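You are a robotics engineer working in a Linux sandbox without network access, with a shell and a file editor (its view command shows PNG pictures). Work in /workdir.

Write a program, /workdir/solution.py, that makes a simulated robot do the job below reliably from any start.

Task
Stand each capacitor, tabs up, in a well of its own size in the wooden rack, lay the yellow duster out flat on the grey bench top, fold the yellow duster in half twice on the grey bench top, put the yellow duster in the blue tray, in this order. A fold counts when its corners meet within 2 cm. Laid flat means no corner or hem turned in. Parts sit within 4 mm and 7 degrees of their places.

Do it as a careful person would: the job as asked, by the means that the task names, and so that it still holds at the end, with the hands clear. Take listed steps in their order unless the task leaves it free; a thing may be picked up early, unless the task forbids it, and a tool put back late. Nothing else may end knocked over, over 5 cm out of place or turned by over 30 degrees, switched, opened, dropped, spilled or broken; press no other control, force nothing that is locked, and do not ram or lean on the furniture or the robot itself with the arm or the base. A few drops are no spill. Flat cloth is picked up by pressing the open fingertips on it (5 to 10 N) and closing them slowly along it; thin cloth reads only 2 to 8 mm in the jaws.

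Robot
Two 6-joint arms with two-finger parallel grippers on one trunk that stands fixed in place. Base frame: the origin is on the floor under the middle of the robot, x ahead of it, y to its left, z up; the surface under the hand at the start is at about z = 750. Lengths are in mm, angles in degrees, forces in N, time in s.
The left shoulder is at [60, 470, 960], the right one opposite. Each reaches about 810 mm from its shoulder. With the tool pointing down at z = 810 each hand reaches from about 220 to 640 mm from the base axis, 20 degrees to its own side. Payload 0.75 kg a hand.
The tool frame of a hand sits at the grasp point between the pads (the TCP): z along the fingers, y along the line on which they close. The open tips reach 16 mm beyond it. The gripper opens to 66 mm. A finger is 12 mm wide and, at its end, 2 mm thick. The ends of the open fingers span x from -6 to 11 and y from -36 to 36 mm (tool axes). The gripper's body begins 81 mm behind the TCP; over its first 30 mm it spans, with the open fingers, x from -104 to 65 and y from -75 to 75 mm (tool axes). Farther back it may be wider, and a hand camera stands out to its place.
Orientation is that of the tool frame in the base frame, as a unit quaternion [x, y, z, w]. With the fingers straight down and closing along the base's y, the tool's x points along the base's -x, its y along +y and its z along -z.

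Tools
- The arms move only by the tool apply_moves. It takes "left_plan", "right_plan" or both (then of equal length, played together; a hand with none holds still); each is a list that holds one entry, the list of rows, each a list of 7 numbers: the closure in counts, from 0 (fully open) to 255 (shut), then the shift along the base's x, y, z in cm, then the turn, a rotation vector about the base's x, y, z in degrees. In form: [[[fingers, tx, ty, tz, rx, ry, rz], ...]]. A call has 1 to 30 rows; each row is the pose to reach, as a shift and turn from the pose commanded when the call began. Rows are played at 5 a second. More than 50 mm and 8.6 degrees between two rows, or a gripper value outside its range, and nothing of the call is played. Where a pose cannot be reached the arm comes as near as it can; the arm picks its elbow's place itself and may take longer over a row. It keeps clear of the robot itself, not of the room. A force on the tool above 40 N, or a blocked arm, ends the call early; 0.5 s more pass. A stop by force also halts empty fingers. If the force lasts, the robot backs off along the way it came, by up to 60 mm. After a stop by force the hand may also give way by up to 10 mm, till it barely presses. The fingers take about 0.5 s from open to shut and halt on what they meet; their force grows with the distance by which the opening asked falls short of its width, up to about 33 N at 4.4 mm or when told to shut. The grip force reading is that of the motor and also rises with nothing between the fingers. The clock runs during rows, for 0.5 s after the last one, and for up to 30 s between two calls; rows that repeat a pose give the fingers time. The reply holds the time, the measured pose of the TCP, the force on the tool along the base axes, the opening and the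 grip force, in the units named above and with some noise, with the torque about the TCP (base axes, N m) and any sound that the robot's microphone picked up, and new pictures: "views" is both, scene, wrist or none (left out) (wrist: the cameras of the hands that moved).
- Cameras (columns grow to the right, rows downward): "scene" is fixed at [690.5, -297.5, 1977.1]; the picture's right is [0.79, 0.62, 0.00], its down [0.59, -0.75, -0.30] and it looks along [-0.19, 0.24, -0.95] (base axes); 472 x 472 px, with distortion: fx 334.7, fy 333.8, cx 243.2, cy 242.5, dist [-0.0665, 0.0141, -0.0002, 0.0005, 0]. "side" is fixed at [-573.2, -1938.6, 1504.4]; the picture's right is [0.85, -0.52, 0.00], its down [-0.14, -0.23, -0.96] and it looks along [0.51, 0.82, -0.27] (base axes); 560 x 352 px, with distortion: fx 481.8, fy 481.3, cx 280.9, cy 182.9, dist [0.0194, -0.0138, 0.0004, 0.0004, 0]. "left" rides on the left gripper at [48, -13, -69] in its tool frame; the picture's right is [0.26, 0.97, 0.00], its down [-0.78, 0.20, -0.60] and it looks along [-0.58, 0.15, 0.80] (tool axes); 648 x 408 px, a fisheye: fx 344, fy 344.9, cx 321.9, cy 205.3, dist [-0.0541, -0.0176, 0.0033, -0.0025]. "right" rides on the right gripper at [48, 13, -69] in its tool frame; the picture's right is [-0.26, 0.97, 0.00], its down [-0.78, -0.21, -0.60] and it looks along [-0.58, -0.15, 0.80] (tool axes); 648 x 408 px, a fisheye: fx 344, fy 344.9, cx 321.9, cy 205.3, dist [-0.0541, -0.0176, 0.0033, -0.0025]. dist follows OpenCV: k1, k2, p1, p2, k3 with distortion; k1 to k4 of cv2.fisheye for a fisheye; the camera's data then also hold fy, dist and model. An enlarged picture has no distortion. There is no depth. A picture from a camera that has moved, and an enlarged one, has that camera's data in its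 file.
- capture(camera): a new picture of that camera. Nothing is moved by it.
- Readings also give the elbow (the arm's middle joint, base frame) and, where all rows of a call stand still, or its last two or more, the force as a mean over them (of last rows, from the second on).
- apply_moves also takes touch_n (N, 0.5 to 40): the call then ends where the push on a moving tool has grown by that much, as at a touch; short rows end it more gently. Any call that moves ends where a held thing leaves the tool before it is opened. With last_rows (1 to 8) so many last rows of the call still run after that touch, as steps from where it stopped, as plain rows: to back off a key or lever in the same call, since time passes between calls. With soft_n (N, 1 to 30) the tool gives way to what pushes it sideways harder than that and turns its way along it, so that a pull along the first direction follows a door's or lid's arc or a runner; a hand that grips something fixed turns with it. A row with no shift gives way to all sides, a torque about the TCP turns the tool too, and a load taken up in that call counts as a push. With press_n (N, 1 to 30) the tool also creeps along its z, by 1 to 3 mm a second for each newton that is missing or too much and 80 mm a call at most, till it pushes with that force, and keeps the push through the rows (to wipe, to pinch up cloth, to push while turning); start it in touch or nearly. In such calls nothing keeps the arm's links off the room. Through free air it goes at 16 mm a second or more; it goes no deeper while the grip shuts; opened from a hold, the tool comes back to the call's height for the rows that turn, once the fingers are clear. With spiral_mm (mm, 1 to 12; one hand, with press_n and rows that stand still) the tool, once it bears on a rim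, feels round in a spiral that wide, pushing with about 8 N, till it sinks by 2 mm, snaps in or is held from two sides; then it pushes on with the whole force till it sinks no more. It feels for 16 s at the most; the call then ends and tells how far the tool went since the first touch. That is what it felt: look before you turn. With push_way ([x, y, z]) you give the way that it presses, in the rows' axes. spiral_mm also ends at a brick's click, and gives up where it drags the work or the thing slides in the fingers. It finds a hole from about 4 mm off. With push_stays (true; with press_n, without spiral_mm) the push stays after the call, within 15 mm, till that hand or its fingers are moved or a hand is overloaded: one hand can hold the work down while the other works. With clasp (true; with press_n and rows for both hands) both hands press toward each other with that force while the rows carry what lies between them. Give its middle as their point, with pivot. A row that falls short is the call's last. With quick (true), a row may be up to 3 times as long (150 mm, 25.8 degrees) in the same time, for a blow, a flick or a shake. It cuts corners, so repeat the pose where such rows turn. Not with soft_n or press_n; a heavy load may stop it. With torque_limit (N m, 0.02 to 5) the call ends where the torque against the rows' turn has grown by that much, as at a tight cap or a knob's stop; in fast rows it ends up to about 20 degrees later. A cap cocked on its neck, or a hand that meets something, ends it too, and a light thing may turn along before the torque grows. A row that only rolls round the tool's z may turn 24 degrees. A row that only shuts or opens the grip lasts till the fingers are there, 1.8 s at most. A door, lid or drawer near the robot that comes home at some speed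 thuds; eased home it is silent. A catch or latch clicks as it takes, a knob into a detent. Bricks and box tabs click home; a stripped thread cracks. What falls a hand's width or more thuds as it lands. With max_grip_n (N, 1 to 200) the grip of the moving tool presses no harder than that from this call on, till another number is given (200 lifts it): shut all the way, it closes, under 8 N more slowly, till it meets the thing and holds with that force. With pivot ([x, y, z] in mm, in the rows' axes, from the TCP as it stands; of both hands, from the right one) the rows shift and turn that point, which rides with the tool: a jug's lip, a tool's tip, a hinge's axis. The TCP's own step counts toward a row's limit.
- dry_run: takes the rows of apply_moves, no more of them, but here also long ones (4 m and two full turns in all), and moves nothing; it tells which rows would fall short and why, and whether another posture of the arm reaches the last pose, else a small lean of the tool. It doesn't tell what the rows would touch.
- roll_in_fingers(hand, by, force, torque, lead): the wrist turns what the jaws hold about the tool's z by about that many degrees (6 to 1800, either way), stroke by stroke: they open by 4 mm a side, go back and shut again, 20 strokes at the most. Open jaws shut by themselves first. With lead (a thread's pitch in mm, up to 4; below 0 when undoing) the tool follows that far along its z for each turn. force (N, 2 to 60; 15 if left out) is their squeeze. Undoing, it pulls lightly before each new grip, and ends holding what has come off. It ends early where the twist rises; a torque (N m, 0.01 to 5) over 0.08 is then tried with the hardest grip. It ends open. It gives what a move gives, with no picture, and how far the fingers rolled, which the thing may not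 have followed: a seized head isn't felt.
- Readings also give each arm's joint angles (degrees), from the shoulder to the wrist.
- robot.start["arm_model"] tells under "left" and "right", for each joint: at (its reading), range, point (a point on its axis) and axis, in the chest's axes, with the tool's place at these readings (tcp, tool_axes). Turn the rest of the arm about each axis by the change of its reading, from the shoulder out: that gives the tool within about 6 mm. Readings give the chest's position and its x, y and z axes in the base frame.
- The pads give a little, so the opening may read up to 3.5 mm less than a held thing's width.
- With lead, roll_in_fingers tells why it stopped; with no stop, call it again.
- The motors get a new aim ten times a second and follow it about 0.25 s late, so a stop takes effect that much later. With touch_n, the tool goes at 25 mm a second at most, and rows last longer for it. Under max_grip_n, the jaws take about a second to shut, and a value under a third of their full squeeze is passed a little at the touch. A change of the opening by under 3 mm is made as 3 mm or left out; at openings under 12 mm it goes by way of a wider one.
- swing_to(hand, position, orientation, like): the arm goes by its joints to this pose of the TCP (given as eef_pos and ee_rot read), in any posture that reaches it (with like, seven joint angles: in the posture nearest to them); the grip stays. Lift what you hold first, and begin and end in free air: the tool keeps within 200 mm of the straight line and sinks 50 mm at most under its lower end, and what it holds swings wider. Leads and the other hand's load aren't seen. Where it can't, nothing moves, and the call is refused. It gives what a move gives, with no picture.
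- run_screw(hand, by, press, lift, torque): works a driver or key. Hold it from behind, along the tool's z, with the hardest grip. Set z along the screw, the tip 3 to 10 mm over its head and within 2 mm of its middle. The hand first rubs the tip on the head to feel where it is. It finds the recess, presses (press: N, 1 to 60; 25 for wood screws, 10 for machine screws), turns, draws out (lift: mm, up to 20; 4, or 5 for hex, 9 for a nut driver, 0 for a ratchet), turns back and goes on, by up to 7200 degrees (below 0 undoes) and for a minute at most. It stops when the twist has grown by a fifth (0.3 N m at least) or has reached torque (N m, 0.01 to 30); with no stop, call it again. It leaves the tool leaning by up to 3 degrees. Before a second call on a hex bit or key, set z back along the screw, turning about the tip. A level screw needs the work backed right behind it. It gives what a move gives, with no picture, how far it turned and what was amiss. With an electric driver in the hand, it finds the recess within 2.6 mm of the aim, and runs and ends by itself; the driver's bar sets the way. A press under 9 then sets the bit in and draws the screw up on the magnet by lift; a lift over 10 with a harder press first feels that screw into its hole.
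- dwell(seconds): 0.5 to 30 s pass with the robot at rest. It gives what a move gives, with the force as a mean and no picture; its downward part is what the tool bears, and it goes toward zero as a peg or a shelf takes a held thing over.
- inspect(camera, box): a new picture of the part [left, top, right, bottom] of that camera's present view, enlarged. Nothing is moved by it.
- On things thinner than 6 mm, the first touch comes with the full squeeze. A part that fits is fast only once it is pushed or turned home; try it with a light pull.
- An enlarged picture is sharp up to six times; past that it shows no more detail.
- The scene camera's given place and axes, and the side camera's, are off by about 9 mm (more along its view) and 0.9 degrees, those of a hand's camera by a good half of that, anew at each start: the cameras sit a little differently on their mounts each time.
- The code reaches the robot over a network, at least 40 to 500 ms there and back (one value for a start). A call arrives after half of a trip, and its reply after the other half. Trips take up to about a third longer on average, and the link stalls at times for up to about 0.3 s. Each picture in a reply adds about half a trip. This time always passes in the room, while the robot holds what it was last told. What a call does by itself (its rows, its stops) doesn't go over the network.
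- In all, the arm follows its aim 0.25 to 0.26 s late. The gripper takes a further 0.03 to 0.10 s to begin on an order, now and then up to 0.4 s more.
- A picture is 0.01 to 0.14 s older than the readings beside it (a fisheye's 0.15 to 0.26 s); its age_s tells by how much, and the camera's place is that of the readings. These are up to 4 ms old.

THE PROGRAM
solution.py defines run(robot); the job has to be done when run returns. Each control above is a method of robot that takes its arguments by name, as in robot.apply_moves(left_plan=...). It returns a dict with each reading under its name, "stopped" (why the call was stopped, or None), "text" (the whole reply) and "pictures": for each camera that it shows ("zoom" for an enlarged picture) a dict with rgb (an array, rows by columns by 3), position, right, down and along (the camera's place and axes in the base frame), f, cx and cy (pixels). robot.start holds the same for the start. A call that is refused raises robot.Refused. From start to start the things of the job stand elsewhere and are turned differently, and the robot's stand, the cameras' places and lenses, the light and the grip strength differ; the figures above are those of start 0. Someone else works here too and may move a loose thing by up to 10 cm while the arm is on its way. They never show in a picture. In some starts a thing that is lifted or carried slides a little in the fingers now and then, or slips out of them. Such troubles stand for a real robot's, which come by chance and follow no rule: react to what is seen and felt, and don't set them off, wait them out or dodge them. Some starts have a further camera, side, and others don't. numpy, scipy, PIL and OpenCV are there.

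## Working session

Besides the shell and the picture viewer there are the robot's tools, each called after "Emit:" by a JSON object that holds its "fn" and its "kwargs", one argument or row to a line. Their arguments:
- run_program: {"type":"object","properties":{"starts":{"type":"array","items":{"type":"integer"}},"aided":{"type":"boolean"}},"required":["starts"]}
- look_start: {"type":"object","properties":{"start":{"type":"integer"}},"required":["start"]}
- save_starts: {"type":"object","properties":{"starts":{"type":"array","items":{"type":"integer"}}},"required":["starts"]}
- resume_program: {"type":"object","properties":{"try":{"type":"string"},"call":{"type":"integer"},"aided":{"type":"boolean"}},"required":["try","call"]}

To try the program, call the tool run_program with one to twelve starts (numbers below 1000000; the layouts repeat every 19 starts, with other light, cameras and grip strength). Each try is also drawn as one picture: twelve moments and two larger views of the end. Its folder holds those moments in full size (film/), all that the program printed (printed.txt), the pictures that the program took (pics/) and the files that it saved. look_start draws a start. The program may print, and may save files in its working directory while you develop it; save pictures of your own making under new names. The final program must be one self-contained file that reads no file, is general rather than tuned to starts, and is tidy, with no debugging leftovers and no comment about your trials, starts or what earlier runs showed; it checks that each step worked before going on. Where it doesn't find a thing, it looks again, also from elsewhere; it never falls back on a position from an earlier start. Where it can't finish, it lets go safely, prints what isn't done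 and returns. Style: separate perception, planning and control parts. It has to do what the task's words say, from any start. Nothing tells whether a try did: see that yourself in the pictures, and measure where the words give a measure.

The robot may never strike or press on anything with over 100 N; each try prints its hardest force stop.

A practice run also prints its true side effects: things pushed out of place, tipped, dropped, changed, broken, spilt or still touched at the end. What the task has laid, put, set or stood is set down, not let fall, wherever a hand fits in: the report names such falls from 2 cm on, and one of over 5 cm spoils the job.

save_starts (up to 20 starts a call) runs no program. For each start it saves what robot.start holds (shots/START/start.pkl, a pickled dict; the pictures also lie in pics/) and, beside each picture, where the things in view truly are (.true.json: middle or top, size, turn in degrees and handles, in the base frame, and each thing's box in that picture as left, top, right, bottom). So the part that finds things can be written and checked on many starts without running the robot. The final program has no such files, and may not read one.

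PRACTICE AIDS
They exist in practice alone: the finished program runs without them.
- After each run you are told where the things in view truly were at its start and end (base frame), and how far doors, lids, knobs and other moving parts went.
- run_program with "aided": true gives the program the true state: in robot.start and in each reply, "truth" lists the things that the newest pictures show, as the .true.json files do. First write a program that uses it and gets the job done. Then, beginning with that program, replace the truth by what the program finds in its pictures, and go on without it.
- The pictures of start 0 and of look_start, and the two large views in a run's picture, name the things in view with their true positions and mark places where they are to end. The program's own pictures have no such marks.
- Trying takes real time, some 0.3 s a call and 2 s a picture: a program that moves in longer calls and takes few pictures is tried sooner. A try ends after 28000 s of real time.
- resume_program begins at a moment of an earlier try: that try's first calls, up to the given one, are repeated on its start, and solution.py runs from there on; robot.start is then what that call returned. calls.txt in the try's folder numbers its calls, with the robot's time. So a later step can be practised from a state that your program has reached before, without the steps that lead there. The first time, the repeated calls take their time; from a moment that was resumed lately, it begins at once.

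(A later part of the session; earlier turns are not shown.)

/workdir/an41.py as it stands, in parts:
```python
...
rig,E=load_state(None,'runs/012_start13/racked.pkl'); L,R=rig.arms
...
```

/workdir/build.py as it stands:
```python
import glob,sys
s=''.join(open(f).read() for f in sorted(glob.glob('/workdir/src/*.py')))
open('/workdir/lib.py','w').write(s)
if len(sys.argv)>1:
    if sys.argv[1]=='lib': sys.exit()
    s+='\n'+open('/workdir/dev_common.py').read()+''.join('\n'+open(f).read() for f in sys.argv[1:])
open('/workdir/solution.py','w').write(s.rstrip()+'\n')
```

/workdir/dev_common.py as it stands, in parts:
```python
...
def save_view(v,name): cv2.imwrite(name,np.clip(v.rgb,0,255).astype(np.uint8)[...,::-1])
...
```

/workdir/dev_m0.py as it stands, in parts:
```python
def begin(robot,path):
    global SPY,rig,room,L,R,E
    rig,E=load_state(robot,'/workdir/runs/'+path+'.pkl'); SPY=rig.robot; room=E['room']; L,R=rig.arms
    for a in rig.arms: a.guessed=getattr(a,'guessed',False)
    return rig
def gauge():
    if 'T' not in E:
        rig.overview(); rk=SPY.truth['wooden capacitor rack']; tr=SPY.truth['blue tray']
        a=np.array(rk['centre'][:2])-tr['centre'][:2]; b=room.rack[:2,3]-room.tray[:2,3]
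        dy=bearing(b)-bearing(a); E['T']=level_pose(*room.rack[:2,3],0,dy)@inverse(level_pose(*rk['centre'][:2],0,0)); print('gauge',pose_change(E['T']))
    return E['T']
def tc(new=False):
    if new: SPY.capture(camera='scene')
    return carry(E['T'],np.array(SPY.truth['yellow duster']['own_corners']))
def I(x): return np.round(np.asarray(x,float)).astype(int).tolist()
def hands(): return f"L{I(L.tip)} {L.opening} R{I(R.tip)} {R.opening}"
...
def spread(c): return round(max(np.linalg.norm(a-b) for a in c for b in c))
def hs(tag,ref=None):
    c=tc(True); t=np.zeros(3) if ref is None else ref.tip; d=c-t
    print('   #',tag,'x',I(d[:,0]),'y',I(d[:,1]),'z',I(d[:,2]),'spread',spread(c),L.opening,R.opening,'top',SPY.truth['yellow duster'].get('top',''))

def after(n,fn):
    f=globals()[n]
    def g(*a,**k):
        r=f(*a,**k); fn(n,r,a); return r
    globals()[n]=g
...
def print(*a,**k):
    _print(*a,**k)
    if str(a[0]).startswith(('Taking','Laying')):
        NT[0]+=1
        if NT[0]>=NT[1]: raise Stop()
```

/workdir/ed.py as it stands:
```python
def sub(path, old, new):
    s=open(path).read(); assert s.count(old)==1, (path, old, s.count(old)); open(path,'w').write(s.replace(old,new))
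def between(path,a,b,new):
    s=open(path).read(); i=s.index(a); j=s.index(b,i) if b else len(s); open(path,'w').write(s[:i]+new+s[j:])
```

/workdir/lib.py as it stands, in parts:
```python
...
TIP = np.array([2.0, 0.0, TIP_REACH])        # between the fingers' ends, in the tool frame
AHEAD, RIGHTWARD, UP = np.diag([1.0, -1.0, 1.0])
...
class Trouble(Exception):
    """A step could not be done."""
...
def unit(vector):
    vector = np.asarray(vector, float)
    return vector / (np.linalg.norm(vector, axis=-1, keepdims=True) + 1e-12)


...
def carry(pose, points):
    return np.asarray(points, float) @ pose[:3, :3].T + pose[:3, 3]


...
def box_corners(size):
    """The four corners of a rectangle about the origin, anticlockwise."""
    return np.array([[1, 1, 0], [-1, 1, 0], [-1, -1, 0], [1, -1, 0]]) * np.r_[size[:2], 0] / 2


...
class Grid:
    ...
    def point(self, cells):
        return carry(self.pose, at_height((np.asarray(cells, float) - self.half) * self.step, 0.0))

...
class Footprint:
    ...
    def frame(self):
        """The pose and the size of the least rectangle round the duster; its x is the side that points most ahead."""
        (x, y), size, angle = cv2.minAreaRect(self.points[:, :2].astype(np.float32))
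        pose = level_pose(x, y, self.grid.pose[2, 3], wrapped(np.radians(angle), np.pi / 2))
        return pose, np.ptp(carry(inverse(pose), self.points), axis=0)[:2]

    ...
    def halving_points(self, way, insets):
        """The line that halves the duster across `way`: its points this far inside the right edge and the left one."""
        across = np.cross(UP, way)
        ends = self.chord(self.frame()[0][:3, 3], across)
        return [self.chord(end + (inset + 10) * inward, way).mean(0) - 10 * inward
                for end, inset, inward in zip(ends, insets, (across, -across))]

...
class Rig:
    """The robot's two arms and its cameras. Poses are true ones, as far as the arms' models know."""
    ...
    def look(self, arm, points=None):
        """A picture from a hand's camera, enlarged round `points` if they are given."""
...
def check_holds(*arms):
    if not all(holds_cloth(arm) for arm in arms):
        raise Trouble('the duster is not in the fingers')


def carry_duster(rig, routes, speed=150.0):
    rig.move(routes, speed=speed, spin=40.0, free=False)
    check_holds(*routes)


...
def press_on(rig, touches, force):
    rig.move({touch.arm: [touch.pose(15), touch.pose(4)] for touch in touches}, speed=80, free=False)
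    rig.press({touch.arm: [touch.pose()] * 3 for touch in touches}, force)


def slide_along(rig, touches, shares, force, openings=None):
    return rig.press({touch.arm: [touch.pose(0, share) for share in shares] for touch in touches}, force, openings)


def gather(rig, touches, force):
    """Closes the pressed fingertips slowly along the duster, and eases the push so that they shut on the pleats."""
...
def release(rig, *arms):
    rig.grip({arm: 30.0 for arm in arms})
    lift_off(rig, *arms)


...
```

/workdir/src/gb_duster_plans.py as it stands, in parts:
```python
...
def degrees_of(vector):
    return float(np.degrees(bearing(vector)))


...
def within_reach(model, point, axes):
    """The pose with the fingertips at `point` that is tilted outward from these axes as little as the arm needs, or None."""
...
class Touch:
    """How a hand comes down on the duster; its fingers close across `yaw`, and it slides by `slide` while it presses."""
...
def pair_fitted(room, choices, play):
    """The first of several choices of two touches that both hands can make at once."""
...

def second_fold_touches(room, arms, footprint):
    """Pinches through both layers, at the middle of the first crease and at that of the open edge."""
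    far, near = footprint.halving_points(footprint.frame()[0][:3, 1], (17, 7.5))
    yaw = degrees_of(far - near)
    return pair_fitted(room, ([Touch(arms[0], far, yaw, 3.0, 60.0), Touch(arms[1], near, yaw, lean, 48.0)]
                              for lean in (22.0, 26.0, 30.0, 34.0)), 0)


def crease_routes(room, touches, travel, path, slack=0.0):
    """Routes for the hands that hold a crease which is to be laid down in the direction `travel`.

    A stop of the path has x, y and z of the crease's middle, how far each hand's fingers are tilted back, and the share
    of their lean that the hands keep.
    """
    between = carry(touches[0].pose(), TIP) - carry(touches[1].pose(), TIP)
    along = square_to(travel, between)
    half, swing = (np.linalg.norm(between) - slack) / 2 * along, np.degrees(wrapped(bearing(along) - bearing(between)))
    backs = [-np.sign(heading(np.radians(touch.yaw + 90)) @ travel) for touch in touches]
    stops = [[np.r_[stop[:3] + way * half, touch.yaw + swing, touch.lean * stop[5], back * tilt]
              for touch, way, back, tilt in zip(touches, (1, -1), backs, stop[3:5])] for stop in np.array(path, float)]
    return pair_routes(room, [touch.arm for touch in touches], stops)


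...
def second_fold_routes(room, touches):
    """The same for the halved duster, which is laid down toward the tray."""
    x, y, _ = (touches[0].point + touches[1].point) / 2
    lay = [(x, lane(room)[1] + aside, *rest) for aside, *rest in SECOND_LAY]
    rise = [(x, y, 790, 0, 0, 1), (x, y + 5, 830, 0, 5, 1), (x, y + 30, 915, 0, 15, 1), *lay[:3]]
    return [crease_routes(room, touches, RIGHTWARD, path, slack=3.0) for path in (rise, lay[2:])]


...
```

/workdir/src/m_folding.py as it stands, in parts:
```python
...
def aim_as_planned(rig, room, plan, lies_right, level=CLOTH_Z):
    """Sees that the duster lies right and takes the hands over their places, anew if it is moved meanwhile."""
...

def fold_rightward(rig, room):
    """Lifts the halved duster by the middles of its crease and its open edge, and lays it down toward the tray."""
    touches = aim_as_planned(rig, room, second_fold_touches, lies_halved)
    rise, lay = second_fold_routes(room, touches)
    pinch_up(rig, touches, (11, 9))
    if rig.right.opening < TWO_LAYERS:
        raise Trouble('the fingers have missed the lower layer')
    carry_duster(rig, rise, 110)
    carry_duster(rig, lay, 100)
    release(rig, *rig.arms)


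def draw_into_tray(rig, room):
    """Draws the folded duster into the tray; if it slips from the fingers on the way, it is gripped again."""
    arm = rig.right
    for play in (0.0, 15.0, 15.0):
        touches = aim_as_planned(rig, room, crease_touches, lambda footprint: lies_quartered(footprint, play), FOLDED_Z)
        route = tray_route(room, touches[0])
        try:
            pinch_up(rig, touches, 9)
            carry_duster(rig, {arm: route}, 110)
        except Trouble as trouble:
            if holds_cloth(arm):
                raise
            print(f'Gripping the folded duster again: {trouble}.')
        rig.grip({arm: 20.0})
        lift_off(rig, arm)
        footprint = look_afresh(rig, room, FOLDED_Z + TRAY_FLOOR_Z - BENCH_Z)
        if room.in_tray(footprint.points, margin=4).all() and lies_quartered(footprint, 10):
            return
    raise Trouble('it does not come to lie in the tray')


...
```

```bash
cd /workdir && grep -n "call 55[4-9]\|call 56\|call 57\|drift" runs/080_start13/log.txt | tail -22 | cut -c1-260; for r in 067 068 069 071 074 075 076 078; do echo == $r; cut -c1-230 runs/${r}_start13/log.txt | grep -v "drift\|follow_f\|STATE\|lies_" | tail -14; done
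```

```text
118:    drift [ 0.  0.  0.] cost 0.003
121:STATE 04_fold_away call 554 t 1036.0 real 1387
122:  follow_furniture call 556 t 1040.8 ([451, -256], [624, 362])
123:  look_at_duster call 557 t 1040.8 area 58.1 frame [196, 302] [285, -127]/0.94/3 [282, 174]/0.76/4 [474, 173]/0.75/2 [478, -123]/0.68/1 truth [[290, 174, 751], [293, -117, 751], [287, -126, 752], [286, 171, 758]] spread 300
124:  lies_halved call 557 t 1040.8 True
125:  second_fold_touches call 557 t 1040.8 ['left [457, 25] yaw 0 lean 9', 'right [288, 24] yaw 0 lean 19']
126:    drift None cost 0.072
127:  aim call 559 t 1046.3 (False, ['left [457, 25] yaw 0 lean 9', 'right [288, 24] yaw 0 lean 19'])
128:  follow_furniture call 561 t 1051.1 ([451, -256], [624, 362])
129:  look_at_duster call 562 t 1051.1 area 58.1 frame [196, 302] [285, -127]/0.94/3 [282, 174]/0.76/4 [474, 174]/0.74/2 [478, -123]/0.68/1 truth [[290, 174, 751], [293, -117, 751], [287, -126, 752], [286, 171, 758]] spread 300
130:  lies_halved call 562 t 1051.1 True
131:  second_fold_touches call 562 t 1051.1 ['left [457, 25] yaw 0 lean 9', 'right [288, 24] yaw 0 lean 19']
132:    drift None cost 0.071
133:  aim call 564 t 1056.6 (False, ['left [457, 25] yaw 0 lean 9', 'right [288, 24] yaw 0 lean 19'])
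134:  follow_furniture call 566 t 1061.4 ([451, -256], [624, 362])
135:  look_at_duster call 567 t 1061.4 area 58.2 frame [196, 302] [285, -127]/0.94/3 [282, 175]/0.78/4 [474, 174]/0.74/2 [478, -123]/0.68/1 truth [[290, 174, 751], [293, -117, 751], [287, -126, 752], [286, 171, 758]] spread 300
136:  lies_halved call 567 t 1061.4 True
137:  second_fold_touches call 567 t 1061.4 ['left [457, 25] yaw 0 lean 9', 'right [288, 24] yaw 0 lean 19']
138:    drift [ 12.   1.   0.] cost 0.063
139:    drift [ 0.  0.  0.] cost 0.002
140:  aim call 570 t 1067.0 (True, ['left [469, 26] yaw 0 lean 9', 'right [288, 24] yaw 0 lean 19'])
141:  pinch_up call 576 t 1084.3 L[473, 27, 765] 2.2 R[293, 23, 767] 2.2
== 067
      slide F 9 [(6.2, [274.5, -52.0, 753.0])] 
      slide F 2 [(3.5, [275.0, -49.7, 753.5])] 
      slide F -1 [(3.5, [278.3, -46.9, 755.8])] 
   lifted 3.5 [[-12, 41, -2], [-1, 4, 0], [-1, 9, 1], [-1, 40, 6]]
      slide F 4 [(65.9, [276.0, -48.3, 754.2])] 
  open_pleats call 491 t 803.4 L[257, 500, 1023] 30.5 R[268, -49, 795] 65.9
TEST 4 row 15 stagger -2.2 lateral 20 -2 depth 2 op 50 F 5 lean 8
   off [-0.5 -1.5 -0.9]
      slide F 5 [(3.8, [267.1, 46.7, 751.0])] 
      slide F 2 [(3.8, [267.2, 46.6, 751.1])] 
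      slide F -1 [(3.8, [268.8, 49.6, 754.1])] 
   lifted 3.8 [[-15, 20, -1], [-9, -16, 0], [-11, -15, -4], [-12, 14, 0]]
      slide F 4 [(49.7, [266.9, 47.0, 751.7])] 
  open_pleats call 511 t 829.1 L[257, 500, 1023] 30.5 R[266, 46, 795] 49.7
== 068
      slide F 7 [(2.4, [451.6, 156.5, 753.2]), (2.4, [444.4, -107.9, 751.9])] 
      slide F 2 [(2.4, [451.6, 156.1, 753.5]), (2.4, [444.6, -107.6, 752.2])] 
      slide F -1 [(2.4, [452.4, 154.2, 755.4]), (2.4, [446.8, -104.9, 755.0])] 
   # hang1 x [0, -1, 1, -6] y [-27, 265, 275, -17] z [-181, -196, -165, -162] spread 302 2.4 2.4 top 
  look_at_duster call 429 t 710.0 area 58.2 frame [198, 309] [490, -129]/0.69/3 [292, -140]/0.53/2 [468, 164]/0.26/1 truth [[298, -139, 761], [275, 151, 753], [292, 163, 754], [296, -133, 759]]
FOLD1 top shorter by [-2, 17] lateral [6, 12]
  aim call 432 t 715.2 ['left [460, 19] yaw 4 lean 12', 'right [285, 6] yaw 4 lean 19']
      slide F [9, 7] [(6.8, [460.2, 16.0, 754.1]), (4.1, [285.4, 3.8, 751.3])] 
      slide F 2 [(3.0, [461.5, 15.4, 754.3]), (3.8, [286.1, 4.0, 751.6])] 
      slide F -1 [(3.0, [465.7, 15.3, 758.2]), (3.5, [290.4, 4.8, 756.3])] 
   # hang2 x [-3, -1, 10, -5] y [-3, 11, 11, -11] z [-130, -128, -127, -110] spread 32 3.0 3.5 top 
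   # laid2 x [5, 1, 11, 1] y [123, 125, 132, 105] z [-18, -15, -15, -18] spread 29 3.0 3.5 top 
   # FOLD2 x [297, 293, 303, 293] y [116, 118, 125, 98] z [751, 754, 755, 751] spread 29 30.0 30.5 top 
  look_at_duster call 454 t 748.1 area 30.1 frame [204, 154] [293, 124]/0.82/5 [285, -27]/0.38/2 truth [[297, 116, 751], [293, 118, 754], [303, 125, 755], [293, 98, 751]]
== 069
      slide F 7 [(5.4, [465.9, 157.0, 753.4]), (2.4, [459.3, -108.7, 751.9])] 
      slide F 2 [(4.9, [465.5, 155.8, 753.7]), (2.4, [459.4, -108.2, 752.2])] 
      slide F -1 [(2.4, [466.8, 153.9, 755.5]), (2.4, [461.0, -104.5, 755.1])] 
   # hang1 x [6, 18, 23, -9] y [-15, 277, 285, -4] z [-184, -175, -164, -181] spread 301 2.4 2.4 top 
  look_at_duster call 429 t 714.8 area 59.7 frame [200, 309] [472, -131]/0.78/2 [478, 163]/0.63/0 [298, 173]/0.50/0 truth [[283, -132, 752], [294, 164, 754], [300, 177, 752], [281, -117, 760]]
FOLD1 top shorter by [-2, 6] lateral [15, 13]
  aim call 432 t 720.0 ['left [462, 21] yaw 1 lean 12', 'right [284, 18] yaw 1 lean 19']
      slide F [9, 7] [(7.8, [461.1, 19.2, 753.9]), (1.4, [283.6, 13.9, 750.8])] 
      slide F 2 [(7.3, [462.0, 18.6, 754.3]), (1.4, [285.2, 14.2, 751.1])] 
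      slide F -1 [(2.2, [467.7, 16.5, 760.0]), (1.1, [288.2, 17.4, 757.3])] 
   # hang2 x [95, 114, 40, -5] y [-109, -4, 4, -1] z [-153, -147, -140, -110] spread 153 1.9 1.1 top 
   # laid2 x [72, 117, 29, -2] y [28, 145, 147, 110] z [-16, -16, -16, -16] spread 127 1.9 1.1 top 
   # FOLD2 x [358, 402, 311, 284] y [20, 137, 140, 100] z [751, 751, 751, 751] spread 129 30.0 30.2 top 
  look_at_duster call 454 t 752.6 area 32.3 frame [253, 164] [312, 140]/0.45/1 [540, 99]/0.42/3 [293, -25]/0.11/1 truth [[358, 20, 751], [402, 137, 751], [311, 140, 751], [284, 100, 751]]
== 071
      slide F -1 [(2.4, [466.6, 147.9, 756.1]), (2.4, [460.7, -97.4, 756.9])] 
   # hang1 x [-10, 4, 0, -25] y [-35, 258, 257, -32] z [-168, -180, -182, -161] spread 294 2.4 2.4 top 
    L[268, 151, 954] 2.4 R[269, -96, 952] 2.4
  look_at_duster call 431 t 715.3 area 59.0 frame [200, 308] [465, 174]/0.81/2 [484, -117]/0.66/0 truth [[290, -129, 752], [310, 157, 769], [276, 154, 771], [300, -136, 760]]
FOLD1 top shorter by [10, -34] lateral [-7, -3]
  aim call 434 t 720.5 ['left [465, 28] yaw 5 lean 9', 'right [289, 12] yaw 5 lean 19']
      slide F [9, 7] [(3.5, [464.8, 25.8, 753.6]), (5.9, [290.5, 7.9, 753.0])] 
      slide F 2 [(3.5, [465.9, 24.5, 753.8]), (2.2, [291.4, 9.1, 753.2])] 
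      slide F -1 [(3.5, [470.5, 23.0, 760.7]), (2.2, [293.7, 10.0, 755.4])] 
   # hang2 x [76, 85, -12, -10] y [-64, 13, 10, -9] z [-155, -153, -117, -129] spread 121 3.5 2.2 top 
    L[468, 145, 900] 3.5 R[296, 142, 906] 2.2
   # laid2 x [76, 100, 6, 10] y [81, 154, 126, 125] z [-15, 5, -15, -15] spread 100 3.2 2.2 top 
   # FOLD2 x [373, 395, 304, 307] y [72, 145, 116, 116] z [751, 769, 751, 751] spread 97 30.2 30.2 top 
  look_at_duster call 456 t 753.0 area 31.5 frame [213, 182] [284, -27]/0.85/1 [475, -32]/0.33/3 [509, 102]/-0.00/1 truth [[373, 72, 751], [395, 145, 769], [304, 116, 751], [307, 116, 751]]
== 074
   # hang1 x [7, 1, 2, -3] y [-19, 273, 275, -16] z [-200, -195, -164, -166] spread 296 2.4 2.2 top 
    L[267, 156, 955] 2.4 R[267, -103, 953] 2.2
  look_at_duster call 432 t 713.0 area 54.5 frame [185, 299] [292, 173]/0.94/2 [294, -127]/0.90/2 [476, -122]/0.61/2 [474, 174]/0.48/1 truth [[332, -126, 751], [327, 169, 752], [292, 170, 754], [298, -123, 763]]
FOLD1 top shorter by [-34, -35] lateral [3, 1]
  aim call 435 t 718.2 ['left [457, 26] yaw 1 lean 9', 'right [298, 23] yaw 1 lean 22']
      slide F [11, 9] [(3.8, [454.6, 26.3, 753.9]), (7.0, [297.1, 20.2, 752.8])] 
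   gather [[-3, 19], [-3, -20], [-4, -22], [-1, 21]]
      slide F 2 [(3.8, [456.4, 25.4, 754.0]), (6.2, [298.7, 21.5, 753.3])] 
      slide F -1 [(3.8, [461.2, 23.7, 758.6]), (6.2, [302.7, 22.1, 755.2])] 
   # hang2 x [6, 13, -16, -2] y [19, 18, 41, -20] z [-135, -124, -110, -129] spread 65 3.8 4.9 top 
    L[455, 144, 906] 3.8 R[301, 142, 902] 4.9
   # laid2 x [-21, 23, -8, 18] y [125, 126, 127, 94] z [4, -6, 14, -14] spread 53 3.8 4.9 top 
   # FOLD2 x [283, 326, 296, 321] y [115, 116, 117, 84] z [770, 759, 779, 751] spread 53 29.7 29.7 top 
  look_at_duster call 457 t 753.0 area 28.7 frame [203, 153] [289, -28]/0.91/1 [474, -28]/0.64/2 truth [[283, 115, 770], [326, 116, 759], [296, 117, 779], [321, 84, 751]]
== 075
   # hang1 x [-2, -9, -6, -9] y [-15, 274, 278, -14] z [-201, -194, -163, -166] spread 295 2.4 2.4 top 
    L[268, 157, 956] 2.4 R[270, -103, 953] 2.4
  look_at_duster call 429 t 712.7 area 53.8 frame [183, 299] [292, 172]/0.95/1 [295, -127]/0.88/2 [476, -122]/0.55/2 [472, 174]/0.37/2 truth [[335, -125, 751], [328, 170, 752], [293, 170, 751], [300, -124, 763]]
FOLD1 top shorter by [-35, -35] lateral [1, 0]
  aim call 432 t 718.0 ['left [461, 29] yaw 2 lean 9', 'right [299, 23] yaw 2 lean 22']
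      slide F [11, 9] [(5.4, [460.7, 29.6, 753.8]), (7.3, [299.0, 19.6, 752.7])] 
   gather [[-2, 18], [-2, -19], [-4, -23], [0, 19]]
      slide F 2 [(5.4, [461.9, 29.1, 753.9]), (7.0, [300.2, 20.3, 753.4])] 
      slide F -1 [(5.4, [466.6, 27.4, 758.7]), (7.0, [304.4, 24.6, 758.0])] 
   # hang2 x [12, 11, -15, -3] y [8, 8, 31, -27] z [-136, -126, -116, -128] spread 60 5.4 6.5 top 
    L[464, 146, 906] 5.4 R[306, 142, 903] 6.5
   # laid2 x [32, 25, -10, 1] y [129, 131, 129, 118] z [-14, -13, -14, -17] spread 42 5.4 6.5 top 
   # FOLD2 x [337, 330, 295, 306] y [121, 123, 121, 109] z [754, 756, 754, 751] spread 42 30.5 30.5 top 
  look_at_duster call 454 t 751.9 area 27.5 frame [191, 153] [291, -28]/0.90/2 [295, 125]/0.83/4 [477, -20]/0.65/2 truth [[337, 121, 754], [330, 123, 756], [295, 121, 754], [306, 109, 751]]
== 076
    L[267, 155, 955] 1.9 R[268, -100, 953] 2.2
  look_at_duster call 432 t 713.7 area 55.1 frame [190, 299] [290, -130]/0.77/1 [281, 170]/0.59/1 [473, -124]/0.47/1 [457, 169]/0.34/2 truth [[308, -129, 751], [298, 167, 751], [293, 166, 757], [303, -127, 763]]
FOLD1 top shorter by [-5, -5] lateral [2, -1]
  aim call 435 t 718.9 ['left [460, 25] yaw 2 lean 9', 'right [288, 19] yaw 2 lean 19']
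      slide F [11, 9] [(22.7, [458.5, 26.2, 753.9]), (16.2, [289.7, 18.1, 752.8])] stopped in row 5 (left hand): the held thing left the tool; the commanded pose is now the measured one
      slide F [11, 9] [(3.5, [457.5, 25.2, 753.6]), (7.8, [289.3, 17.8, 752.4])] 
   gather [[-6, 18], [-3, -21], [-2, -20], [-1, 16]]
      slide F 2 [(3.5, [459.5, 24.8, 754.1]), (7.8, [290.3, 18.5, 752.6])] 
      slide F -1 [(3.5, [464.7, 23.3, 758.7]), (7.6, [294.0, 19.6, 755.0])] 
   # hang2 x [-13, -7, -3, 7] y [5, 2, 23, -20] z [-131, -128, -114, -130] spread 47 3.5 7.3 top 
    L[460, 146, 906] 3.5 R[293, 142, 902] 7.3
   # laid2 x [-23, -18, 2, 8] y [124, 128, 128, 122] z [-13, -13, -3, -15] spread 31 3.5 7.3 top 
   # FOLD2 x [272, 277, 298, 304] y [116, 120, 121, 114] z [752, 752, 762, 751] spread 32 30.5 30.2 top 
  look_at_duster call 460 t 759.1 area 30.5 frame [213, 152] [282, -24]/0.55/2 [474, -22]/0.55/3 truth [[272, 116, 752], [277, 120, 752], [298, 121, 762], [304, 114, 751]]
== 078
   # hang1 x [-5, -2, -4, -10] y [-16, 273, 277, -15] z [-183, -178, -181, -182] spread 293 2.4 2.4 top 
    L[247, 157, 951] 2.4 R[249, -102, 949] 2.4
  look_at_duster call 429 t 716.9 area 58.5 frame [198, 299] [281, -122]/0.88/0 [477, 174]/0.88/1 [283, 174]/0.85/1 [477, -122]/0.84/1 truth [[288, -124, 752], [295, 173, 751], [285, 173, 751], [285, -121, 760]]
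FOLD1 top shorter by [-3, -10] lateral [3, 0]
  aim call 432 t 722.0 ['left [469, 27] yaw 1 lean 9', 'right [288, 25] yaw 1 lean 19']
      slide F [11, 9] [(6.5, [467.0, 26.8, 753.8]), (6.8, [289.4, 23.1, 752.8])] 
   gather [[-1, 18], [-8, -23], [-3, -24], [-1, 20]]
      slide F 2 [(5.4, [467.1, 26.1, 753.8]), (6.2, [290.0, 23.9, 753.3])] 
      slide F -1 [(5.4, [470.7, 26.2, 755.7]), (5.9, [293.3, 26.0, 758.7])] 
   # hang2 x [-10, -9, -19, -11] y [-7, 12, 13, -15] z [-133, -125, -117, -129] spread 31 5.4 4.6 top 
    L[470, 146, 905] 5.4 R[295, 143, 907] 4.6
   # laid2 x [-4, -8, -14, -5] y [129, 130, 128, 121] z [-16, -15, -12, -17] spread 12 5.4 4.6 top 
   # FOLD2 x [290, 286, 280, 289] y [120, 121, 119, 112] z [752, 753, 756, 751] spread 12 30.5 30.5 top 
  look_at_duster call 454 t 755.7 area 30.6 frame [209, 153] [279, -29]/0.89/2 [279, 121]/0.80/2 [481, -22]/0.75/1 truth [[290, 120, 752], [286, 121, 753], [280, 119, 756], [289, 112, 751]]
```

```bash
cd /workdir && cat > e1.py <<'E'
from ed import *
p='src/m_folding.py'
between(p,'def fold_rightward(','def draw_into_tray(','''def gather_in_tow(rig, crease, edge, force):
    """Closes the pressed fingertips on the open edge while the hand at the crease tows the duster.

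    At rest the lower layer sticks to the bench and only the upper one forms a pleat; sliding, it goes along with it.
    """
    openings = np.r_[[edge.opening] * 2, np.linspace(edge.opening, 0, 13)[1:]]
    shares = np.arange(1, len(openings) + 1) / len(openings)
    for _ in range(4):                       # a call ends early when the cloth gives way between the fingers
        routes = {crease.arm: [towing_pose(crease, share) for share in shares], edge.arm: [edge.pose(0, share) for share in shares]}
        if not rig.press(routes, (0, force), [(0, opening) for opening in openings])['stopped']:
            break
        done = min(len(shares) - 1, np.sum(openings > edge.arm.opening - 2))
        openings, shares = openings[done:], shares[done:]
    for lighter in (2, -1):
        slide_along(rig, [edge], [1] * 3, lighter)
    carry_duster(rig, {crease.arm: [towing_pose(crease, 1, 12.0, 0.0)], edge.arm: [edge.pose(12, 1)]}, speed=30)


def fold_rightward(rig, room):
    """Lifts the halved duster by the middles of its crease and its open edge, and lays it down toward the tray."""
    crease, edge = touches = aim_as_planned(rig, room, second_fold_touches, lies_halved)
    rise, lay = second_fold_routes(room, touches)
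    press_on(rig, touches, (11, 7))
    gather(rig, [replace(crease, slide=np.zeros(3))], 11)
    check_holds(crease.arm)
    gather_in_tow(rig, crease, edge, 7)
    if rig.right.opening < TWO_LAYERS:
        raise Trouble('the fingers have missed the lower layer')
    carry_duster(rig, rise, 110)
    carry_duster(rig, lay, 100)
    release(rig, *rig.arms)


''')
p='src/gb_duster_plans.py'
between(p,'def second_fold_touches(','def crease_routes(','''TOW, TOW_LEAD = 88.0, 5.0                    # how far the halved duster is towed, and by how much the towing hand leads


def second_fold_touches(room, arms, footprint):
    """Pinches through both layers, at the middle of the first crease and at that of the open edge."""
    far, near = footprint.halving_points(footprint.frame()[0][:3, 1], (17, 13))
    yaw = degrees_of(far - near)
    touches = pair_fitted(room, ([Touch(arms[0], far, yaw, 3.0, 60.0), Touch(arms[1], near, yaw, lean, 48.0)]
                                 for lean in (22.0, 26.0, 30.0, 34.0)), 0)
    return [replace(touch, slide=TOW * unit(far - near)) for touch in touches]


def towing_pose(touch, share, height=6.0, lead=TOW_LEAD):
    pose = touch.pose(height, share)
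    pose = within_reach(touch.arm.model, carry(pose, TIP) + lead * unit(touch.slide), pose[:3, :3])
    if pose is None:
        raise Trouble('the duster lies too far out')
    return pose


''')
sub(p,"rise = [(x, y, 790, 0, 0, 1), (x, y + 5, 830, 0, 5, 1), (x, y + 30, 915, 0, 15, 1), *lay[:3]]",
 "rise = [(x + TOW, y, 790, 0, 0, 1), (x + TOW, y + 5, 830, 0, 5, 1), (x + 0.7 * TOW, y + 30, 915, 0, 15, 1), *lay[:3]]")
E
python3 e1.py; python3 build.py lib; python3 an41.py f 2>&1 | cut -c1-330 | head -19
cat > dev_m8.py <<'E'
def zoom(a,tag=''):
    v=rig.look(a,carry(a.pose,TIP)+30*box_corners(np.array([2.,2]))+5*UP+(-8,0,0)); save_view(v,f'z{SPY.before+len(SPY.log):04d}_{tag}.png')
C0=[None]
_sft=second_fold_touches
def second_fold_touches(*a):
    ts=_sft(*a); ts[1].point[1]=20.; C0[0]=tc(); return ts
def rep(n,r,a):
    c=C0[0]; o=np.argsort(c[:,1]); print('  ',n,hands(),'moved',I((tc(True)-c)[o,:2])); zoom(R,n)
after('gather',rep); after('gather_in_tow',rep)
_press=Rig.press
def press(s,*a):
    r=_press(s,*a); print('      press',a[1],hands(),r['stopped']); return r
Rig.press=press
after('carry_duster',lambda n,r,a:hs(n))
TWO_LAYERS=0
def run(robot):
    begin(robot,'066_start13/folded'); gauge()
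    try:
        fold_rightward(rig,room); hs('FOLD2')
        if spread(tc())<45: draw_into_tray(rig,room); hs('END')
    except Trouble as t: print('TROUBLE',t)
E
python3 build.py dev_m0.py dev_m8.py
```

```text
0 [('l', array([ 468.,  163.]), -90, 6), ('r', array([ 468., -103.]), 90, 12), ('l', array([ 453.,   30.]), 0, 6), ('r', array([ 287.,   30.]), 0, 19)] (6, 'f1', 'left', array([ 453.,  159.,  802.])) (2, 'f2') (24, 'f2', 'right') 112
1 [('l', array([ 468.,  163.]), -90, -21), ('r', array([ 468., -103.]), 90, 12), ('l', array([ 453.,   30.]), 0, 6), ('r', array([ 287.,   30.]), 0, 19)] (2, 'f1', 'left', array([ 463.,  163.,  769.])) (2, 'f2') (24, 'f2', 'right') 112
2 [('l', array([ 444.,  163.]), -90, 12), ('r', array([ 444., -103.]), 90, 12), ('l', array([ 453.,   30.]), 0, 6), ('r', array([ 287.,   30.]), 0, 19)] (4, 'f2', 'right', array([289.,  -0., 768.])) (2, 'f2') (24, 'f2', 'right') 111
3 [('l', array([ 468.,  163.]), -90, 12), ('r', array([ 468., -103.]), 90, 12), ('l', array([ 453.,   30.]), 0, 6), ('r', array([ 287.,   30.]), 0, 19)] (8, 'f2', 'right', array([289.,  -0., 768.])) (2, 'f2') (24, 'f2', 'right') 112
4 [('l', array([ 468.,  163.]), -90, 12), ('r', array([ 468., -103.]), 90, 12), ('l', array([ 453.,   30.]), 0, 6), ('r', array([ 287.,   30.]), 0, 19)] (8, 'f2', 'right', array([289.,  -0., 768.])) (2, 'f2') (24, 'f2', 'right') 112
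5 [('l', array([ 468.,  158.]), -90, 12), ('r', array([ 468., -108.]), 90, 12), ('l', array([ 453.,   25.]), 0, 9), ('r', array([ 287.,   25.]), 0, 19)] (6, 'f2', 'right', array([288.,  -8., 774.])) (3, 'f2') (23, 'f2', 'right') 112
6 [('l', array([ 468.,  163.]), -90, 12), ('r', array([ 468., -103.]), 90, 12), ('l', array([ 453.,   30.]), 0, 6), ('r', array([ 287.,   30.]), 0, 19)] (8, 'f2', 'right', array([289.,  -0., 768.])) (2, 'f2') (24, 'f2', 'right') 112
7 [('l', array([ 468.,  163.]), -90, 12), ('r', array([ 468., -103.]), 90, 12), ('l', array([ 453.,   30.]), 0, 6), ('r', array([ 287.,   30.]), 0, 19)] (8, 'f2', 'right', array([289.,  -0., 768.])) (2, 'f2') (24, 'f2', 'right') 112
8 [('l', array([ 444.,  163.]), -90, 12), ('r', array([ 444., -103.]), 90, 12), ('l', array([ 453.,   30.]), 0, 6), ('r', array([ 287.,   30.]), 0, 19)] (4, 'f2', 'right', array([289.,  -0., 768.])) (2, 'f2') (24, 'f2', 'right') 111
9 [('l', array([ 468.,  163.]), -90, 12), ('r', array([ 468., -103.]), 90, 12), ('l', array([ 453.,   30.]), 0, 6), ('r', array([ 287.,   30.]), 0, 19)] (8, 'f2', 'right', array([289.,  -0., 768.])) (2, 'f2') (24, 'f2', 'right') 112
10 [('l', array([ 444.,  163.]), -90, 12), ('r', array([ 444., -103.]), 90, 12), ('l', array([ 453.,   30.]), 0, 6), ('r', array([ 287.,   30.]), 0, 19)] (4, 'f2', 'right', array([289.,  -0., 768.])) (2, 'f2') (24, 'f2', 'right') 111
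11 [('l', array([ 444.,  163.]), -90, 12), ('r', array([ 444., -103.]), 90, 12), ('l', array([ 453.,   30.]), 0, 6), ('r', array([ 287.,   30.]), 0, 19)] (4, 'f2', 'right', array([289.,  -0., 768.])) (2, 'f2') (24, 'f2', 'right') 111
12 [('l', array([ 468.,  163.]), -90, 12), ('r', array([ 468., -103.]), 90, 12), ('l', array([ 453.,   30.]), 0, 6), ('r', array([ 287.,   30.]), 0, 19)] (6, 'f1', 'left', array([ 453.,  158.,  783.])) (2, 'f2') (24, 'f2', 'right') 112
13 [('l', array([ 468.,  163.]), -90, 12), ('r', array([ 468., -103.]), 90, 12), ('l', array([ 453.,   30.]), 0, 6), ('r', array([ 287.,   30.]), 0, 19)] (8, 'f2', 'right', array([289.,  -0., 768.])) (2, 'f2') (24, 'f2', 'right') 112
14 [('l', array([ 468.,  158.]), -90, 12), ('r', array([ 468., -108.]), 90, 12), ('l', array([ 453.,   25.]), 0, 9), ('r', array([ 287.,   25.]), 0, 19)] (7, 'f2', 'right', array([288.,  -7., 774.])) (3, 'f2') (23, 'f2', 'right') 112
15 [('l', array([ 468.,  163.]), -90, 12), ('r', array([ 468., -103.]), 90, 12), ('l', array([ 453.,   30.]), 0, 6), ('r', array([ 287.,   30.]), 0, 19)] (8, 'f2', 'right', array([289.,  -0., 768.])) (2, 'f2') (24, 'f2', 'right') 112
16 [('l', array([ 444.,  163.]), -90, 12), ('r', array([ 444., -103.]), 90, 12), ('l', array([ 453.,   30.]), 0, 6), ('r', array([ 287.,   30.]), 0, 19)] (4, 'f2', 'right', array([289.,  -0., 768.])) (2, 'f2') (24, 'f2', 'right') 111
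17 [('l', array([ 444.,  163.]), -90, 12), ('r', array([ 444., -103.]), 90, 12), ('l', array([ 453.,   30.]), 0, 6), ('r', array([ 287.,   30.]), 0, 19)] (4, 'f2', 'right', array([289.,  -0., 768.])) (2, 'f2') (24, 'f2', 'right') 111
18 [('l', array([ 444.,  163.]), -90, 12), ('r', array([ 444., -103.]), 90, 12), ('l', array([ 453.,   30.]), 0, 6), ('r', array([ 287.,   30.]), 0, 19)] (4, 'f2', 'right', array([289.,  -0., 768.])) (2, 'f2') (24, 'f2', 'right') 111
```

```bash
cd /workdir && wc -l src/*.py && cat src/m_folding.py
```

```text
    57 src/a_head.py
   295 src/b_geometry.py
   307 src/c_perception.py
   257 src/d_capacitors.py
   242 src/e_duster.py
    92 src/f_calibration.py
   336 src/g_planning.py
   380 src/gb_duster_plans.py
   284 src/h_control.py
   116 src/j_survey.py
   203 src/k_racking.py
   306 src/l_spreading.py
    97 src/m_folding.py
  2972 total


# ======================================================================================================
# The job: folding the duster, and putting it away
# ======================================================================================================

TWO_LAYERS = 2.9                             # the least opening of fingers that hold a pleat of two layers
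FOLDED_Z = CLOTH_Z + 7.0


def aim_as_planned(rig, room, plan, lies_right, level=CLOTH_Z):
    """Sees that the duster lies right and takes the hands over their places, anew if it is moved meanwhile."""
    for _ in range(4):
        footprint = look_afresh(rig, room, level)
        if not lies_right(footprint):
            raise Trouble('its outline is not as it should be')
        touches = plan(room, rig.arms, footprint)
        if aim(rig, touches, footprint):
            return touches
    raise Trouble('the hands do not see the duster where it should be')


def fold_away(rig, room):
    """Lifts the duster by the middles of its long edges, and lays the halves down together, away from the robot."""
    touches = aim_as_planned(rig, room, first_fold_touches, lies_flat)
    rise, lay = first_fold_routes(room, touches)
    pinch_up(rig, touches, 9)
    carry_duster(rig, rise, 110)
    carry_duster(rig, lay, 110)
    release(rig, *rig.arms)


def gather_in_tow(rig, crease, edge, force):
    """Closes the pressed fingertips on the open edge while the hand at the crease tows the duster.

    At rest the lower layer sticks to the bench and only the upper one forms a pleat; sliding, it goes along with it.
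    """
    openings = np.r_[[edge.opening] * 2, np.linspace(edge.opening, 0, 13)[1:]]
    shares = np.arange(1, len(openings) + 1) / len(openings)
    for _ in range(4):                       # a call ends early when the cloth gives way between the fingers
        routes = {crease.arm: [towing_pose(crease, share) for share in shares], edge.arm: [edge.pose(0, share) for share in shares]}
        if not rig.press(routes, (0, force), [(0, opening) for opening in openings])['stopped']:
            break
        done = min(len(shares) - 1, np.sum(openings > edge.arm.opening - 2))
        openings, shares = openings[done:], shares[done:]
    for lighter in (2, -1):
        slide_along(rig, [edge], [1] * 3, lighter)
    carry_duster(rig, {crease.arm: [towing_pose(crease, 1, 12.0, 0.0)], edge.arm: [edge.pose(12, 1)]}, speed=30)


def fold_rightward(rig, room):
    """Lifts the halved duster by the middles of its crease and its open edge, and lays it down toward the tray."""
    crease, edge = touches = aim_as_planned(rig, room, second_fold_touches, lies_halved)
    rise, lay = second_fold_routes(room, touches)
    press_on(rig, touches, (11, 7))
    gather(rig, [replace(crease, slide=np.zeros(3))], 11)
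    check_holds(crease.arm)
    gather_in_tow(rig, crease, edge, 7)
    if rig.right.opening < TWO_LAYERS:
        raise Trouble('the fingers have missed the lower layer')
    carry_duster(rig, rise, 110)
    carry_duster(rig, lay, 100)
    release(rig, *rig.arms)


def draw_into_tray(rig, room):
    """Draws the folded duster into the tray; if it slips from the fingers on the way, it is gripped again."""
    arm = rig.right
    for play in (0.0, 15.0, 15.0):
        touches = aim_as_planned(rig, room, crease_touches, lambda footprint: lies_quartered(footprint, play), FOLDED_Z)
        route = tray_route(room, touches[0])
        try:
            pinch_up(rig, touches, 9)
            carry_duster(rig, {arm: route}, 110)
        except Trouble as trouble:
            if holds_cloth(arm):
                raise
            print(f'Gripping the folded duster again: {trouble}.')
        rig.grip({arm: 20.0})
        lift_off(rig, arm)
        footprint = look_afresh(rig, room, FOLDED_Z + TRAY_FLOOR_Z - BENCH_Z)
        if room.in_tray(footprint.points, margin=4).all() and lies_quartered(footprint, 10):
            return
    raise Trouble('it does not come to lie in the tray')


def fold_and_stow(rig, room):
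    """Lays the duster out, folds it twice and puts it in the tray; if it comes out wrong, all that is done anew."""
    for _ in range(6):
        lay_out_flat(rig, room)
        try:
            fold_away(rig, room)
            fold_rightward(rig, room)
            return draw_into_tray(rig, room)
        except Trouble as trouble:
            print(f'Laying the duster out anew: {trouble}.')
    raise Trouble('the duster does not fold neatly')
```

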